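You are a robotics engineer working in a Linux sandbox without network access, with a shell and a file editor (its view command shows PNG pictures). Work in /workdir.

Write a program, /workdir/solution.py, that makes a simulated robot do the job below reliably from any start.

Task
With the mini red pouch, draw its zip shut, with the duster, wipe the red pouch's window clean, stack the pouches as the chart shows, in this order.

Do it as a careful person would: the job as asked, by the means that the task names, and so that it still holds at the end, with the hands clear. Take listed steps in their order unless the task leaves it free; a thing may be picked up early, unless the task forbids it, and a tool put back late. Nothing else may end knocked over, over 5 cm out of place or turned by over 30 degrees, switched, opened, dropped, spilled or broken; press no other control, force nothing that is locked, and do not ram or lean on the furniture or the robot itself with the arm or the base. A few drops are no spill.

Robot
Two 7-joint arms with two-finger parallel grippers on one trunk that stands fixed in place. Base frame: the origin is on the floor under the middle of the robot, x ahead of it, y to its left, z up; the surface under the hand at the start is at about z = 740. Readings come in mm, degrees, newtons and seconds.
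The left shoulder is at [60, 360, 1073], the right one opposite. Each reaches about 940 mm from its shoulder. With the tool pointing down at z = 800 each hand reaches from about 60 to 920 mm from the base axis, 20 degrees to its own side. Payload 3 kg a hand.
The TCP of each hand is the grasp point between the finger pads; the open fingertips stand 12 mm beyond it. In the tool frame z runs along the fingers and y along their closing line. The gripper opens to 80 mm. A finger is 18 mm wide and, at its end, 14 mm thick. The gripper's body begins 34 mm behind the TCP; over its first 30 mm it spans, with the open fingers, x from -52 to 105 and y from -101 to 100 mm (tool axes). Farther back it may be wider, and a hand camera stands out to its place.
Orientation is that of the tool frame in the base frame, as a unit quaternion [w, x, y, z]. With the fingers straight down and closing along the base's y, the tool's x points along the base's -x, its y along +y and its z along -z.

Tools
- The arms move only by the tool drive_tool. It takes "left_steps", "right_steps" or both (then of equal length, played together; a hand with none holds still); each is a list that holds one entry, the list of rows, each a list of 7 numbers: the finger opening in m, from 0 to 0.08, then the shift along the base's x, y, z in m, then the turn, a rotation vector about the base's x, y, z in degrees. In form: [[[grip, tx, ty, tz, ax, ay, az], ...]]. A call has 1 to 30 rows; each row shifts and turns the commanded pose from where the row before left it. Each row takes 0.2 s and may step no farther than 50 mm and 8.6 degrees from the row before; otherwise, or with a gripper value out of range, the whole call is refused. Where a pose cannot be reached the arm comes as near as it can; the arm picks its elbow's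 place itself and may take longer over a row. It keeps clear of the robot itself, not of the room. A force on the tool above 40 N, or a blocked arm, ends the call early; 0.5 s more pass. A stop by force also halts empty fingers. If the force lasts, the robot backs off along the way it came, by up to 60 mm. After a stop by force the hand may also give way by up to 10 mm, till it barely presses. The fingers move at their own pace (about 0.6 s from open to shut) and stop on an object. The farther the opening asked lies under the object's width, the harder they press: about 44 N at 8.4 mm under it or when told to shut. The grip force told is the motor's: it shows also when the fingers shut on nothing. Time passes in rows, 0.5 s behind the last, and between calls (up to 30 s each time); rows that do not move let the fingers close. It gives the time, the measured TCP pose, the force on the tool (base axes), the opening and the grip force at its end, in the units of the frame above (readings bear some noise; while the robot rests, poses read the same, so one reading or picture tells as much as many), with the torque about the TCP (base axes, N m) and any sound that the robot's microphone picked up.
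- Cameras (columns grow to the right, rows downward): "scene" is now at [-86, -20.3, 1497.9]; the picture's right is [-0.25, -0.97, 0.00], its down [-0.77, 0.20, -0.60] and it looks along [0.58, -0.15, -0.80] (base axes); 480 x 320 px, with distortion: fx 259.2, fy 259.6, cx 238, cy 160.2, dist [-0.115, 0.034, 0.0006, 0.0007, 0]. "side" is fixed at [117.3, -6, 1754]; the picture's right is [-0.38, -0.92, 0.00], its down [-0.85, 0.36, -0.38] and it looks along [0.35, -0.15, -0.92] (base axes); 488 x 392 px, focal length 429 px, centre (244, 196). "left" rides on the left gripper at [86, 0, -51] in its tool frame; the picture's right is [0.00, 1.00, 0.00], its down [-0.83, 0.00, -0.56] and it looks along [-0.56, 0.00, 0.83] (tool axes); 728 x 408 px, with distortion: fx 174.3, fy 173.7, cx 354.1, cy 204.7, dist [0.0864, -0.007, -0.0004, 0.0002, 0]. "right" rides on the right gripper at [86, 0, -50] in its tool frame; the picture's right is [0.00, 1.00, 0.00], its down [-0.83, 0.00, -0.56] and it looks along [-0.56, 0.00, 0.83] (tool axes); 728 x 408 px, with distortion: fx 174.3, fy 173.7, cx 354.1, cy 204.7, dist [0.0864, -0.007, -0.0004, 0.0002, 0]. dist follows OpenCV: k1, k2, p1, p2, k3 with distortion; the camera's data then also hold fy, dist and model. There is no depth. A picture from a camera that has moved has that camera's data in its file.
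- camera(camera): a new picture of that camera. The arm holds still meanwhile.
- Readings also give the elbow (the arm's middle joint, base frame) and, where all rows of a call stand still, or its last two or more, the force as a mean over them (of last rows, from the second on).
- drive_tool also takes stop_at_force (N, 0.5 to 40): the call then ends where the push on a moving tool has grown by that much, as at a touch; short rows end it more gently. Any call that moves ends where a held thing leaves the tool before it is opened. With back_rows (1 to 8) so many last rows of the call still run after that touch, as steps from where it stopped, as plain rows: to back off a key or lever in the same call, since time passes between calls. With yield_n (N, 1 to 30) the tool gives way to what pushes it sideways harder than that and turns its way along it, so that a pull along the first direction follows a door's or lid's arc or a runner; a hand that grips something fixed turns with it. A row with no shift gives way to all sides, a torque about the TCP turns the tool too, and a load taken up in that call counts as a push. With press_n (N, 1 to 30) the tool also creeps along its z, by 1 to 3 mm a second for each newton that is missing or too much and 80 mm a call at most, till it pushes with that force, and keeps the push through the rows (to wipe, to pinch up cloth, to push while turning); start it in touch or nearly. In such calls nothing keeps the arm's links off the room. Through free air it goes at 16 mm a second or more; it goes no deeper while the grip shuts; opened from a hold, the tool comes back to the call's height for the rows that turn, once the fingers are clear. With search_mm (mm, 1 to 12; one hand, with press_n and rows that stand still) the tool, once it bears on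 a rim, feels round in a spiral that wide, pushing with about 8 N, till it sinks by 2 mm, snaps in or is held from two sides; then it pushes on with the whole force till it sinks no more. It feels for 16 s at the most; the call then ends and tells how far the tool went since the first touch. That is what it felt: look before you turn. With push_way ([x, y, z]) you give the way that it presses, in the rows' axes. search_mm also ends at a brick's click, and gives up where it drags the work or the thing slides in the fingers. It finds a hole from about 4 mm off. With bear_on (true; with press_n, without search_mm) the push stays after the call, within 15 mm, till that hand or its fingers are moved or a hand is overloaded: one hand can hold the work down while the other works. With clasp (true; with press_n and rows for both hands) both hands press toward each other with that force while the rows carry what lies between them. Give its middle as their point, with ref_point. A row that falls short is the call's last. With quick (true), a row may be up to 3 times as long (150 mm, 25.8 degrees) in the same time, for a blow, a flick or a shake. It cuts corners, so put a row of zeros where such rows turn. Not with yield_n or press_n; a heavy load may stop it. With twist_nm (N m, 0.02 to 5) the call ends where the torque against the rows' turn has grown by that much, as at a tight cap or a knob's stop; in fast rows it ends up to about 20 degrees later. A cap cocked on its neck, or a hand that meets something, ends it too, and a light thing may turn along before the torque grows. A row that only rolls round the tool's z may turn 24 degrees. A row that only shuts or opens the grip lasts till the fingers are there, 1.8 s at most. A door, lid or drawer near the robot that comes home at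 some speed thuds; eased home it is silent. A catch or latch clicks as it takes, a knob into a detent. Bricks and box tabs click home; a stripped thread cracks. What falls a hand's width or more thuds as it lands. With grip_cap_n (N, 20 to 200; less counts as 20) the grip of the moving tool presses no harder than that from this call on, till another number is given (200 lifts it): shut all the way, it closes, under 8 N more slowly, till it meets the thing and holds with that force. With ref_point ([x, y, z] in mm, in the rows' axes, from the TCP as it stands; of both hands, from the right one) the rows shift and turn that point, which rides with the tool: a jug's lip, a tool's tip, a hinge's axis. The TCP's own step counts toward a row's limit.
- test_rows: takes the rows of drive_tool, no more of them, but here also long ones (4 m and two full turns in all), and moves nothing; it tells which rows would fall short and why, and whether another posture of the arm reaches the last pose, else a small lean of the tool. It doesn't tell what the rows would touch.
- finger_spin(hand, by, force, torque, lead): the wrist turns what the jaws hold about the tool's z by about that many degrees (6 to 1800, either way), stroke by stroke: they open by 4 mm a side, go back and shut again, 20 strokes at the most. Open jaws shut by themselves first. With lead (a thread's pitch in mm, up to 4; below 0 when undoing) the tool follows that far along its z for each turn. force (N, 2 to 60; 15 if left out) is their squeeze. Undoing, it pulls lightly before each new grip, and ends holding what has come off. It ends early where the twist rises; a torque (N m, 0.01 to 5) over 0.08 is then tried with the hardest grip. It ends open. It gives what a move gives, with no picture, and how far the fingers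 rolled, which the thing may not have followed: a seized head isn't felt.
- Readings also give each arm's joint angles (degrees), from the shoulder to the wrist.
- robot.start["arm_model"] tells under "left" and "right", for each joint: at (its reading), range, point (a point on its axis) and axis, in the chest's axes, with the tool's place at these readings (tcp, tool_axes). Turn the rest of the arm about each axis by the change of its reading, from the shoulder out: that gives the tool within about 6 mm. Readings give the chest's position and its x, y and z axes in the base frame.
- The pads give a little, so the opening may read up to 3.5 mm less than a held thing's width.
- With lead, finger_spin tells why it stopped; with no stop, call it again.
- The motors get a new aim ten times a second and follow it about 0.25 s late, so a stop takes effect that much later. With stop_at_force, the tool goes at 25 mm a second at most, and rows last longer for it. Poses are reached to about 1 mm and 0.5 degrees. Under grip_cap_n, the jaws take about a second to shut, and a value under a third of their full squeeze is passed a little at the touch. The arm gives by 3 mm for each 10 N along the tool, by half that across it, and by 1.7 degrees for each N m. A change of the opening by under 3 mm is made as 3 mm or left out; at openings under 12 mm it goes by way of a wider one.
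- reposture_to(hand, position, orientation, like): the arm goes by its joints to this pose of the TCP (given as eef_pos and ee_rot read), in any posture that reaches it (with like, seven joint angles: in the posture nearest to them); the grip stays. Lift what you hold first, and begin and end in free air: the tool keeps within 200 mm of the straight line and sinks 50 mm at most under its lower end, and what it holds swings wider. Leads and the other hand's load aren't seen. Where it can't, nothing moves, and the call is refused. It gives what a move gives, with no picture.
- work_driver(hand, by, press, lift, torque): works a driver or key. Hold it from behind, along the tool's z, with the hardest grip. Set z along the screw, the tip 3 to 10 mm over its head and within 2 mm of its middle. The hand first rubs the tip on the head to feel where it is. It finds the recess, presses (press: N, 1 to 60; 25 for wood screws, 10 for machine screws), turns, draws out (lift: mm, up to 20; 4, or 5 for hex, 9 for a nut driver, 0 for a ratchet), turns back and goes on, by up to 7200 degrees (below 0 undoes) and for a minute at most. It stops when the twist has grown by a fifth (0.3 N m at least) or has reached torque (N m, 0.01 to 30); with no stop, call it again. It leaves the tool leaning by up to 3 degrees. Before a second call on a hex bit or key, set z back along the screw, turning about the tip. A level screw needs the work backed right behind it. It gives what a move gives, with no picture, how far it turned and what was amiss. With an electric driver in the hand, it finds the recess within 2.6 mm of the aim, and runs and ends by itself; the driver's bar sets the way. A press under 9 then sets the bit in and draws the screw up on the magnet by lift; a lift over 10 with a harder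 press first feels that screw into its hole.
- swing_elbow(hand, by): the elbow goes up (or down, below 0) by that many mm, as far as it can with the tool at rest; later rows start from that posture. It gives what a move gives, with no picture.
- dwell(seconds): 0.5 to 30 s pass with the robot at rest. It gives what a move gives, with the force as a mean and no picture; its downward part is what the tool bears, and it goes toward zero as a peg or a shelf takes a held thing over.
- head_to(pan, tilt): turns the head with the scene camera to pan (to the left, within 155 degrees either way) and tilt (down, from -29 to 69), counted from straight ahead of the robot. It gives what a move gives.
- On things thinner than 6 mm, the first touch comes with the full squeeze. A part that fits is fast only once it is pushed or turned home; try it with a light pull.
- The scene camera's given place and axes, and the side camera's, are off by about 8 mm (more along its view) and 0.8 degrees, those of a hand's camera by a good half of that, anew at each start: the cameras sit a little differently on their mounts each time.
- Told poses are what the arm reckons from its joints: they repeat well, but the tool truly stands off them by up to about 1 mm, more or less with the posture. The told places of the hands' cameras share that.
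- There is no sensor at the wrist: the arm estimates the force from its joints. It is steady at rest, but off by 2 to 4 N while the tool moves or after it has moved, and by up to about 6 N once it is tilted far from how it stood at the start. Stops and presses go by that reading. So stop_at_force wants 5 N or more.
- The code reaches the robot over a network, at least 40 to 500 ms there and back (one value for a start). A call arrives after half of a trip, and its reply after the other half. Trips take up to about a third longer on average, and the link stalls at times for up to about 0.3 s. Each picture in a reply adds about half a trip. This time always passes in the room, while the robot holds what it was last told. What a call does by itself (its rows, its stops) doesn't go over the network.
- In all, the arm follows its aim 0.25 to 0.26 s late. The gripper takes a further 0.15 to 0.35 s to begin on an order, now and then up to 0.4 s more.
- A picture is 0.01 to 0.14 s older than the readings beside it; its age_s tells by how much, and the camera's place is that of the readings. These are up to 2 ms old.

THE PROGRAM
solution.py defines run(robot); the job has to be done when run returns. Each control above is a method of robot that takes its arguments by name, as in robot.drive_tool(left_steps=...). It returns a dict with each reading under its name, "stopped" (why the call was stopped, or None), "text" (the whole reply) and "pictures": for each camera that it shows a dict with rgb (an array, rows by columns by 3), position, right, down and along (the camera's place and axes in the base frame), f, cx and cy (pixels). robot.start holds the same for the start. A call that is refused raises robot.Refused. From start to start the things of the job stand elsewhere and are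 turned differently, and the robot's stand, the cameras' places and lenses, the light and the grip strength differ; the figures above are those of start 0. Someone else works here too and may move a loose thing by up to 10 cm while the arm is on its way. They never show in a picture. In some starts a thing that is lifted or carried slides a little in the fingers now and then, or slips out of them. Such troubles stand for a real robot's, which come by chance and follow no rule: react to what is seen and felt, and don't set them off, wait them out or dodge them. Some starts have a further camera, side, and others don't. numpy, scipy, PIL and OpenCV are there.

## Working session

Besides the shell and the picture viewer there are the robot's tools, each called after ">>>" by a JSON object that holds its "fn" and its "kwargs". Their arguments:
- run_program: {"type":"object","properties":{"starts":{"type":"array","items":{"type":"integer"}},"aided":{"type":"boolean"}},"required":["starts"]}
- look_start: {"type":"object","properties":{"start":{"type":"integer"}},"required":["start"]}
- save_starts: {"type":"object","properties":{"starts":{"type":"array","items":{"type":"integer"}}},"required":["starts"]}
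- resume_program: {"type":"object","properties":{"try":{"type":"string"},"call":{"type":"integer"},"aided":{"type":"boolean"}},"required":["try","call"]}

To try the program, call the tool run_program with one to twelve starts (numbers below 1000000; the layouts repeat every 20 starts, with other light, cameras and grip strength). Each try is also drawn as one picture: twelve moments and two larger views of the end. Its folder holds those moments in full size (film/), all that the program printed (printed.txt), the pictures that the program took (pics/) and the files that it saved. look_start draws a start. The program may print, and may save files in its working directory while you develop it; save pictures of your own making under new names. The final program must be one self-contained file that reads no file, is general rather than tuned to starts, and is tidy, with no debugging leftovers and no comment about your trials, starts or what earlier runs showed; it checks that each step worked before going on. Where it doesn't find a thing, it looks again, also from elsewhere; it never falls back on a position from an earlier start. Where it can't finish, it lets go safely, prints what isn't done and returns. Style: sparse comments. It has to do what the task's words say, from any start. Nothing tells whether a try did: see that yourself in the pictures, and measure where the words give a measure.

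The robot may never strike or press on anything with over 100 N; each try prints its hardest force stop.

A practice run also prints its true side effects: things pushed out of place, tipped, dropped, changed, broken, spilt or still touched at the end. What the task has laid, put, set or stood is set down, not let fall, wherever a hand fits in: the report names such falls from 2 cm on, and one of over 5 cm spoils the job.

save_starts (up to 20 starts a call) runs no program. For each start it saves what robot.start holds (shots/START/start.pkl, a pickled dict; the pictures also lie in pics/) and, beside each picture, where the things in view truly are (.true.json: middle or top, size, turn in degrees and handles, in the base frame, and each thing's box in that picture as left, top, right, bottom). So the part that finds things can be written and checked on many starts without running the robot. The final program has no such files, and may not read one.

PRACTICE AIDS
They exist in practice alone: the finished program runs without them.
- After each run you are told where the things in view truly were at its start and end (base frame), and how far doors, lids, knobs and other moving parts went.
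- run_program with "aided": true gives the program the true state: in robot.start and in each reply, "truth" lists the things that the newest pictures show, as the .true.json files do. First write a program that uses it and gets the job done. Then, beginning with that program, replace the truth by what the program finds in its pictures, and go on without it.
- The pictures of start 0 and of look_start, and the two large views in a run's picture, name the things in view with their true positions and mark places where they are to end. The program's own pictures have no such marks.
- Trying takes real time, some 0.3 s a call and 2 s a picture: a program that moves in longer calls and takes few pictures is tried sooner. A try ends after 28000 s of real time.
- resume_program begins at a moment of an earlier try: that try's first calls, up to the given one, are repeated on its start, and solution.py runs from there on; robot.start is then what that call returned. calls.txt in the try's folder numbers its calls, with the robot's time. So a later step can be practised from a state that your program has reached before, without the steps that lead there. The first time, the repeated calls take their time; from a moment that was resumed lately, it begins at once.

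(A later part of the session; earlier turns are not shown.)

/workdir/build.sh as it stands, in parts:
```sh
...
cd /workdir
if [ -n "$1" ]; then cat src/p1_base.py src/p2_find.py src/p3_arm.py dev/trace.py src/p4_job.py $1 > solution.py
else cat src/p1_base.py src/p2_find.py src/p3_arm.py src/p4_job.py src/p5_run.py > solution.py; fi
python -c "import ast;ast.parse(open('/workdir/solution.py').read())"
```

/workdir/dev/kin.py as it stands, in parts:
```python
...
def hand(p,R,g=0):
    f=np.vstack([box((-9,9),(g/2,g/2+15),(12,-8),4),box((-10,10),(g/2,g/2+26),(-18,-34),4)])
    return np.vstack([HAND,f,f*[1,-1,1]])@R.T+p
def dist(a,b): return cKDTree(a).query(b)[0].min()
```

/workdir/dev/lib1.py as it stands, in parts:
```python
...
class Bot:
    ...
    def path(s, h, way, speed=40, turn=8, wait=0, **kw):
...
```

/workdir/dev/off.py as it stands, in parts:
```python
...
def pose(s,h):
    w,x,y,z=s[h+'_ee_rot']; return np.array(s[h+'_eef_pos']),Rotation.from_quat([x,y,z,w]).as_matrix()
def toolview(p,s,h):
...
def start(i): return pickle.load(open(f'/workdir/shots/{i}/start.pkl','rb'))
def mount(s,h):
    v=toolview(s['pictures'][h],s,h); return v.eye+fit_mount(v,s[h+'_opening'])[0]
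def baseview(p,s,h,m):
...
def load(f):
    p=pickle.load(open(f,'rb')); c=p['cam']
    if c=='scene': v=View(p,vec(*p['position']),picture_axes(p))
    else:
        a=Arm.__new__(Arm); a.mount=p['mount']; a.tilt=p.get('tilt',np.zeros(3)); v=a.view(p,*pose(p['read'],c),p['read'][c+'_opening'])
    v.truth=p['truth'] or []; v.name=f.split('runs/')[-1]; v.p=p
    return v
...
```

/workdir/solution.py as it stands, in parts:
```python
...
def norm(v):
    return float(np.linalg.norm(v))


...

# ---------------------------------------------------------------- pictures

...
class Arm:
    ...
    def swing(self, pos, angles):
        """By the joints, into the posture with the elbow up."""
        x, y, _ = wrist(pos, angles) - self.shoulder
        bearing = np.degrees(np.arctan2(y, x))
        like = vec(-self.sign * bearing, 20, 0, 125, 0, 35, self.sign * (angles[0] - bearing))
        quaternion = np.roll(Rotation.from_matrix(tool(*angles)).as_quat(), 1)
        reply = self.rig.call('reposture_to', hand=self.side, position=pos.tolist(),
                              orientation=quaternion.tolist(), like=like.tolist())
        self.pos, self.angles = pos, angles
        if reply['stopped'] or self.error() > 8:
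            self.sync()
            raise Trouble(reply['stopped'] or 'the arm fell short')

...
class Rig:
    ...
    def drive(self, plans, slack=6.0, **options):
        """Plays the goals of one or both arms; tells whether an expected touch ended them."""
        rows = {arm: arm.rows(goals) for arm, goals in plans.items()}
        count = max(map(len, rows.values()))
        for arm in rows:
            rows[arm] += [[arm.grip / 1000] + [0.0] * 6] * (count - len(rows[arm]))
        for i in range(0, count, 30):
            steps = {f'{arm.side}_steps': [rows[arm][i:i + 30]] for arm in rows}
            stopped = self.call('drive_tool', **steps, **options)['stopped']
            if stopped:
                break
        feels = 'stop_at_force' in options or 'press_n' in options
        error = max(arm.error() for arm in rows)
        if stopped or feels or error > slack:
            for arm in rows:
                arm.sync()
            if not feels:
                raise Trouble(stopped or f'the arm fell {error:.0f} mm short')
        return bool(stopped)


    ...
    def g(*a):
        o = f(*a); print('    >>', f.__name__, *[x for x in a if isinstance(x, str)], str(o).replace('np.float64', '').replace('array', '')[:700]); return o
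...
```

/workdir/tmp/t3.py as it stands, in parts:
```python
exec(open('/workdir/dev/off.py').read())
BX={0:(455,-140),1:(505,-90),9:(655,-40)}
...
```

```bash
cd /workdir; cat > dev/mock.py <<'E'
# kinematic stand-in: catches Python errors and reports hand-hand and hand-wall clearance
import sys, os, pickle, numpy as np
sys.path.insert(0,'/workdir/dev'); import kin
from scipy.spatial.transform import Rotation as Rot
S=int(sys.argv[1]) if len(sys.argv)>1 else 5
os.makedirs('/tmp/mock',exist_ok=True); os.chdir('/tmp/mock')
G={}; exec(compile(open('/workdir/solution.py').read(),'solution.py','exec'),G)
st=pickle.load(open(f'/workdir/shots/{S}/start.pkl','rb'))
import json,glob
T=[t for f in glob.glob(f'/workdir/shots/{S}/pics/*.true.json') for t in json.load(open(f))['things']]
B=np.array([t for t in T if 'board' in t['name']][0]['centre'])
class R:
    class Refused(Exception): pass
    def __init__(s):
        s.start=st; s.p={h:np.array(st[h+'_eef_pos']) for h in ('left','right')}; s.R={h:Rot.from_quat(np.roll(st[h+'_ee_rot'],-1)) for h in s.p}; s.o={h:80. for h in s.p}; s.t=0; s.n=0
    def rep(s,stop=None):
        d={'stopped':stop,'t':round(s.t,1),'text':''}
        for h in s.p: d.update({h+'_eef_pos':s.p[h].tolist(),h+'_ee_rot':np.roll(s.R[h].as_quat(),1).tolist(),h+'_opening':s.o[h] or 1.5})
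        return d
    def check(s):
        H={h:kin.hand(s.p[h],s.R[h].as_matrix(),s.o[h]) for h in s.p}; w=[]
        if np.linalg.norm(s.p['left']-s.p['right'])<330:
            d=kin.dist(H['left'],H['right'])
            if d<14: w.append(f'hands {d:.0f}')
        for h in H:
            d=B[0]+242-H[h][:,0].max()
            if d<14: w.append(f'{h} wall {d:.0f}')
            z=H[h][:len(kin.HAND),2].min()
            if z<768: w.append(f'{h} body z {z:.0f}')
        if w: print('   !!',w,s.p['left'].round(),s.p['right'].round())
    def drive_tool(s,**a):
        n=max(len(a[k][0]) for k in a if k.endswith('_steps')); assert 1<=n<=30; json.dumps(a)
        for i in range(n):
            for h in s.p:
                if h+'_steps' in a:
                    r=np.array(a[h+'_steps'][0][i]); assert np.linalg.norm(r[1:4])<=.05 and np.linalg.norm(r[4:])<=8.6 and 0<=r[0]<=.08
                    s.p[h]=s.p[h]+r[1:4]*1000; s.R[h]=Rot.from_rotvec(r[4:],degrees=True)*s.R[h]; s.o[h]=r[0]*1000
                    if 'stop_at_force' in a and s.p[h][2]<761.3: s.p[h][2]=761.3; return s.rep('force')
            s.t+=.2; s.check()
        s.t+=.7; return s.rep()
    def reposture_to(s,**a):
        json.dumps(a); h=a['hand']; s.p[h]=np.array(a['position']); s.R[h]=Rot.from_quat(np.roll(a['orientation'],-1)); s.t+=2.2; s.check(); return s.rep()
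    def head_to(s,**a): return s.rep()
    def dwell(s,**a): return s.rep()
    def camera(s,camera): s.n+=1; s.t+=.5; return {**s.rep(),'pictures':{camera:st['pictures'][camera]}}
Thing=G['Thing']; n=[0]
def pull(*a): n[0]+=1; return (-34.,0.,.6) if n[0]==1 else (64.,150.,.6)
G.update(find=lambda v,k,g,*a:(Thing(g.pos+(1,1,0),0. if k in('rack','duster') else g.yaw),.9),find_pull=pull,find_bare_spot=lambda v,p:p+(0,130,0),find_chart_bar=lambda v,x:v.eye+(np.array([B[0]+242,B[1]+235,1027])-v.eye)*(x-v.eye[0])/(B[0]+242-v.eye[0]),read_chart=lambda *a:['card','blue']*3+['card','red'])
r=R(); G['run'](r); print('mock time',r.t,'pictures',r.n)
E
python dev/mock.py 0 | cut -c1-150
```

```text
[1] t=3.7 r=0 survey l [ 420.  580. 1020.] a=[0 0 0] e=0.0 F=[0. 0. 0.] o=80.0 g=0.1 q=[32 29  5 88 -3 63 37]
[1] t=3.7 r=0 survey r [ 420. -580. 1020.] a=[0 0 0] e=0.0 F=[0. 0. 0.] o=80.0 g=0.1 q=[-19 -13   1 144   0  48 -18]
[2] pic scene survey.scan.overview
[3] t=6.4 r=0 gauge.locate.swing r [ 426.7 -133.4  908.6] a=[0 0 0] e=460.3 F=[0. 0. 0.] o=80.0 g=0.1 q=[-19 -13   1 144   0  48 -18]
[4] pic right survey.gauge.locate
[5] t=9.1 r=0 survey.gauge.swing r [376.   -3.5 900. ] a=[0 0 0] e=139.7 F=[0. 0. 0.] o=80.0 g=0.1 q=[-19 -13   1 144   0  48 -18]
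[6] t=10.4 r=0 survey.gauge r [376.   -3.5 790. ] a=[0 0 0] e=0.0 F=[0. 0. 0.] o=1.5 g=0.1 q=[-19 -13   1 144   0  48 -18]
[7] t=13.2 r=0 survey.gauge r [376.   -3.5 761.3] a=[0 0 0] e=31.3 F=[0. 0. 0.] o=1.5 g=0.1 q=[-19 -13   1 144   0  48 -18] STOP force
[8] t=14.7 r=0 survey.gauge r [376.   -3.5 909. ] a=[0 0 0] e=0.0 F=[0. 0. 0.] o=1.5 g=0.1 q=[-19 -13   1 144   0  48 -18]
[9] t=16.9 r=0 survey.gauge.swing r [ 363.7 -103.   909. ] a=[0 0 0] e=220.0 F=[0. 0. 0.] o=1.5 g=0.1 q=[-19 -13   1 144   0  48 -18]
[10] t=17.8 r=0 survey.gauge r [ 363.7 -103.   907.6] a=[110   0   0] e=0.0 F=[0. 0. 0.] o=80.0 g=0.1 q=[-19 -13   1 144   0  48 -18]
[11] pic right survey.gauge
[12] t=20.5 r=0 survey.study_chart.swing l [ 467.4  178.9 1129.7] a=[0 0 0] e=418.5 F=[0. 0. 0.] o=80.0 g=0.1 q=[32 29  5 88 -3 63 37]
[13] pic left survey.study_chart
   !! ['hands 1'] [ 467.   -1. 1130.] [ 364. -103.  908.]
[14] t=23.2 r=0 survey.study_chart.swing l [ 467.4   -1.1 1129.7] a=[ 0 30  0] e=180.0 F=[0. 0. 0.] o=80.0 g=0.1 q=[32 29  5 88 -3 63 37]
[15] pic left survey.study_chart
    >> crossing [ 697.   95. 1027.]
[16] t=25.9 r=0 survey.study_chart.swing l [ 634.8   93.4 1005.9] a=[ 0 30  0] e=228.6 F=[0. 0. 0.] o=80.0 g=0.1 q=[32 29  5 88 -3 63 37]
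[17] pic left survey.study_chart
[18] t=28.6 r=0 study_chart.park.swing l [ 420.  580. 1020.] a=[ 0 45  0] e=532.0 F=[0. 0. 0.] o=80.0 g=0.1 q=[32 29  5 88 -3 63 37]
749.0 695.0000000000001 [0.0, 0.0, 0.0] ['card', 'blue', 'card', 'blue', 'card', 'blue', 'card', 'red'] {'red': [Thing(pos=array([ 377. , -132.5,  785
[19] t=29.5 r=0 shut_zip.inspect_zip.locate r [ 363.7 -103.   909. ] a=[110   0   0] e=0.0 F=[0. 0. 0.] o=80.0 g=0.1 q=[-19 -13   1 144   0  48 -18]
[20] t=31.7 r=0 inspect_zip.locate.swing r [ 387.2 -101.2  909. ] a=[110   0   0] e=80.0 F=[0. 0. 0.] o=80.0 g=0.1 q=[-19 -13   1 144   0  48 -18]
[21] t=32.6 r=0 shut_zip.inspect_zip.locate r [ 387.2 -101.2  907.6] a=[70  0  0] e=0.0 F=[0. 0. 0.] o=80.0 g=0.1 q=[-19 -13   1 144   0  48 -18]
[22] pic right shut_zip.inspect_zip.locate
[23] t=34.0 r=0 shut_zip.inspect_zip r [ 387.2 -101.2  909. ] a=[70  0  0] e=0.0 F=[0. 0. 0.] o=80.0 g=0.1 q=[-19 -13   1 144   0  48 -18]
[24] t=36.2 r=0 shut_zip.inspect_zip.swing r [ 373.6 -187.5  909. ] a=[70  0  0] e=87.3 F=[0. 0. 0.] o=80.0 g=0.1 q=[-19 -13   1 144   0  48 -18]
[25] t=37.3 r=0 shut_zip.inspect_zip r [ 373.6 -187.5  847.6] a=[65  0  0] e=0.0 F=[0. 0. 0.] o=80.0 g=0.1 q=[-19 -13   1 144   0  48 -18]
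[26] pic right shut_zip.inspect_zip
[27] t=39.5 r=0 shut_zip.draw_zip r [ 336.  -217.7  824. ] a=[56 -8  0] e=0.0 F=[0. 0. 0.] o=44.0 g=0.1 q=[-19 -13   1 144   0  48 -18]
[28] t=41.6 r=0 shut_zip.draw_zip r [ 336.  -217.7  764.3] a=[56 -8  0] e=0.0 F=[0. 0. 0.] o=44.0 g=0.1 q=[-19 -13   1 144   0  48 -18]
[29] t=42.9 r=0 shut_zip.draw_zip r [ 336.  -217.7  764.3] a=[56 -8  0] e=0.0 F=[0. 0. 0.] o=1.5 g=0.1 q=[-19 -13   1 144   0  48 -18]
[30] t=44.4 r=0 shut_zip.draw_zip r [ 342.1 -219.9  766. ] a=[85 -8  0] e=0.0 F=[0. 0. 0.] o=1.5 g=0.1 q=[-19 -13   1 144   0  48 -18]
[31] t=46.6 r=0 draw_zip.hold.swing l [374.   93.5 909. ] a=[0 0 0] e=501.1 F=[0. 0. 0.] o=80.0 g=0.1 q=[32 29  5 88 -3 63 37]
[32] t=49.7 r=0 shut_zip.draw_zip.hold l [374.  -96.5 772. ] a=[-65  16   0] e=0.0 F=[0. 0. 0.] o=50.0 g=0.1 q=[32 29  5 88 -3 63 37]
[33] t=51.2 r=0 shut_zip.draw_zip.hold l [374.  -96.5 772. ] a=[-65  16   0] e=0.0 F=[0. 0. 0.] o=50.0 g=0.1 q=[32 29  5 88 -3 63 37]
[34] t=57.9 r=1 shut_zip.draw_zip r [ 440.4 -195.1  771. ] a=[145  13   0] e=14.3 F=[0. 0. 0.] o=1.5 g=0.1 q=[-19 -13   1 144   0  48 -18]
[35] t=59.8 r=1 shut_zip.draw_zip r [ 440.9 -180.8  771. ] a=[145  13   0] e=0.0 F=[0. 0. 0.] o=1.5 g=0.1 q=[-19 -13   1 144   0  48 -18]
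[36] t=60.7 r=1 shut_zip.draw_zip r [ 440.9 -185.4  771. ] a=[145  13   0] e=0.0 F=[0. 0. 0.] o=1.5 g=0.1 q=[-19 -13   1 144   0  48 -18]
[37] t=62.0 r=1 shut_zip.draw_zip r [ 440.9 -185.4  771. ] a=[145  13   0] e=0.0 F=[0. 0. 0.] o=14.0 g=0.1 q=[-19 -13   1 144   0  48 -18]
[38] t=63.3 r=1 shut_zip.draw_zip r [ 453.2 -194.   783. ] a=[145  13   0] e=0.0 F=[0. 0. 0.] o=14.0 g=0.1 q=[-19 -13   1 144   0  48 -18]
[39] t=66.0 r=1 shut_zip.draw_zip.unhold l [374.   93.5 909. ] a=[-65  16   0] e=0.0 F=[0. 0. 0.] o=50.0 g=0.1 q=[32 29  5 88 -3 63 37]
[40] t=68.2 r=1 unhold.park.swing l [ 420.  580. 1020.] a=[-65  16   0] e=501.1 F=[0. 0. 0.] o=50.0 g=0.1 q=[32 29  5 88 -3 63 37]
[41] t=69.5 r=1 shut_zip.inspect_zip.locate r [ 453.2 -194.   909. ] a=[145  13   0] e=0.0 F=[0. 0. 0.] o=14.0 g=0.1 q=[-19 -13   1 144   0  48 -18]
[42] t=71.7 r=1 inspect_zip.locate.swing r [ 388.2 -100.2  909. ] a=[145  13   0] e=151.9 F=[0. 0. 0.] o=14.0 g=0.1 q=[-19 -13   1 144   0  48 -18]
[43] t=72.6 r=1 shut_zip.inspect_zip.locate r [ 388.2 -100.2  907.6] a=[70  0  0] e=0.0 F=[0. 0. 0.] o=80.0 g=0.1 q=[-19 -13   1 144   0  48 -18]
[44] pic right shut_zip.inspect_zip.locate
[45] t=74.0 r=1 shut_zip.inspect_zip r [ 388.2 -100.2  909. ] a=[70  0  0] e=0.0 F=[0. 0. 0.] o=80.0 g=0.1 q=[-19 -13   1 144   0  48 -18]
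[46] t=76.2 r=1 shut_zip.inspect_zip.swing r [ 401.4 -187.4  909. ] a=[70  0  0] e=90.0 F=[0. 0. 0.] o=80.0 g=0.1 q=[-19 -13   1 144   0  48 -18]
[47] t=77.3 r=1 shut_zip.inspect_zip r [ 401.4 -187.4  847.6] a=[115   0   0] e=0.0 F=[0. 0. 0.] o=80.0 g=0.1 q=[-19 -13   1 144   0  48 -18]
[48] pic right shut_zip.inspect_zip
mock time 77.80000000000032 pictures 10
```

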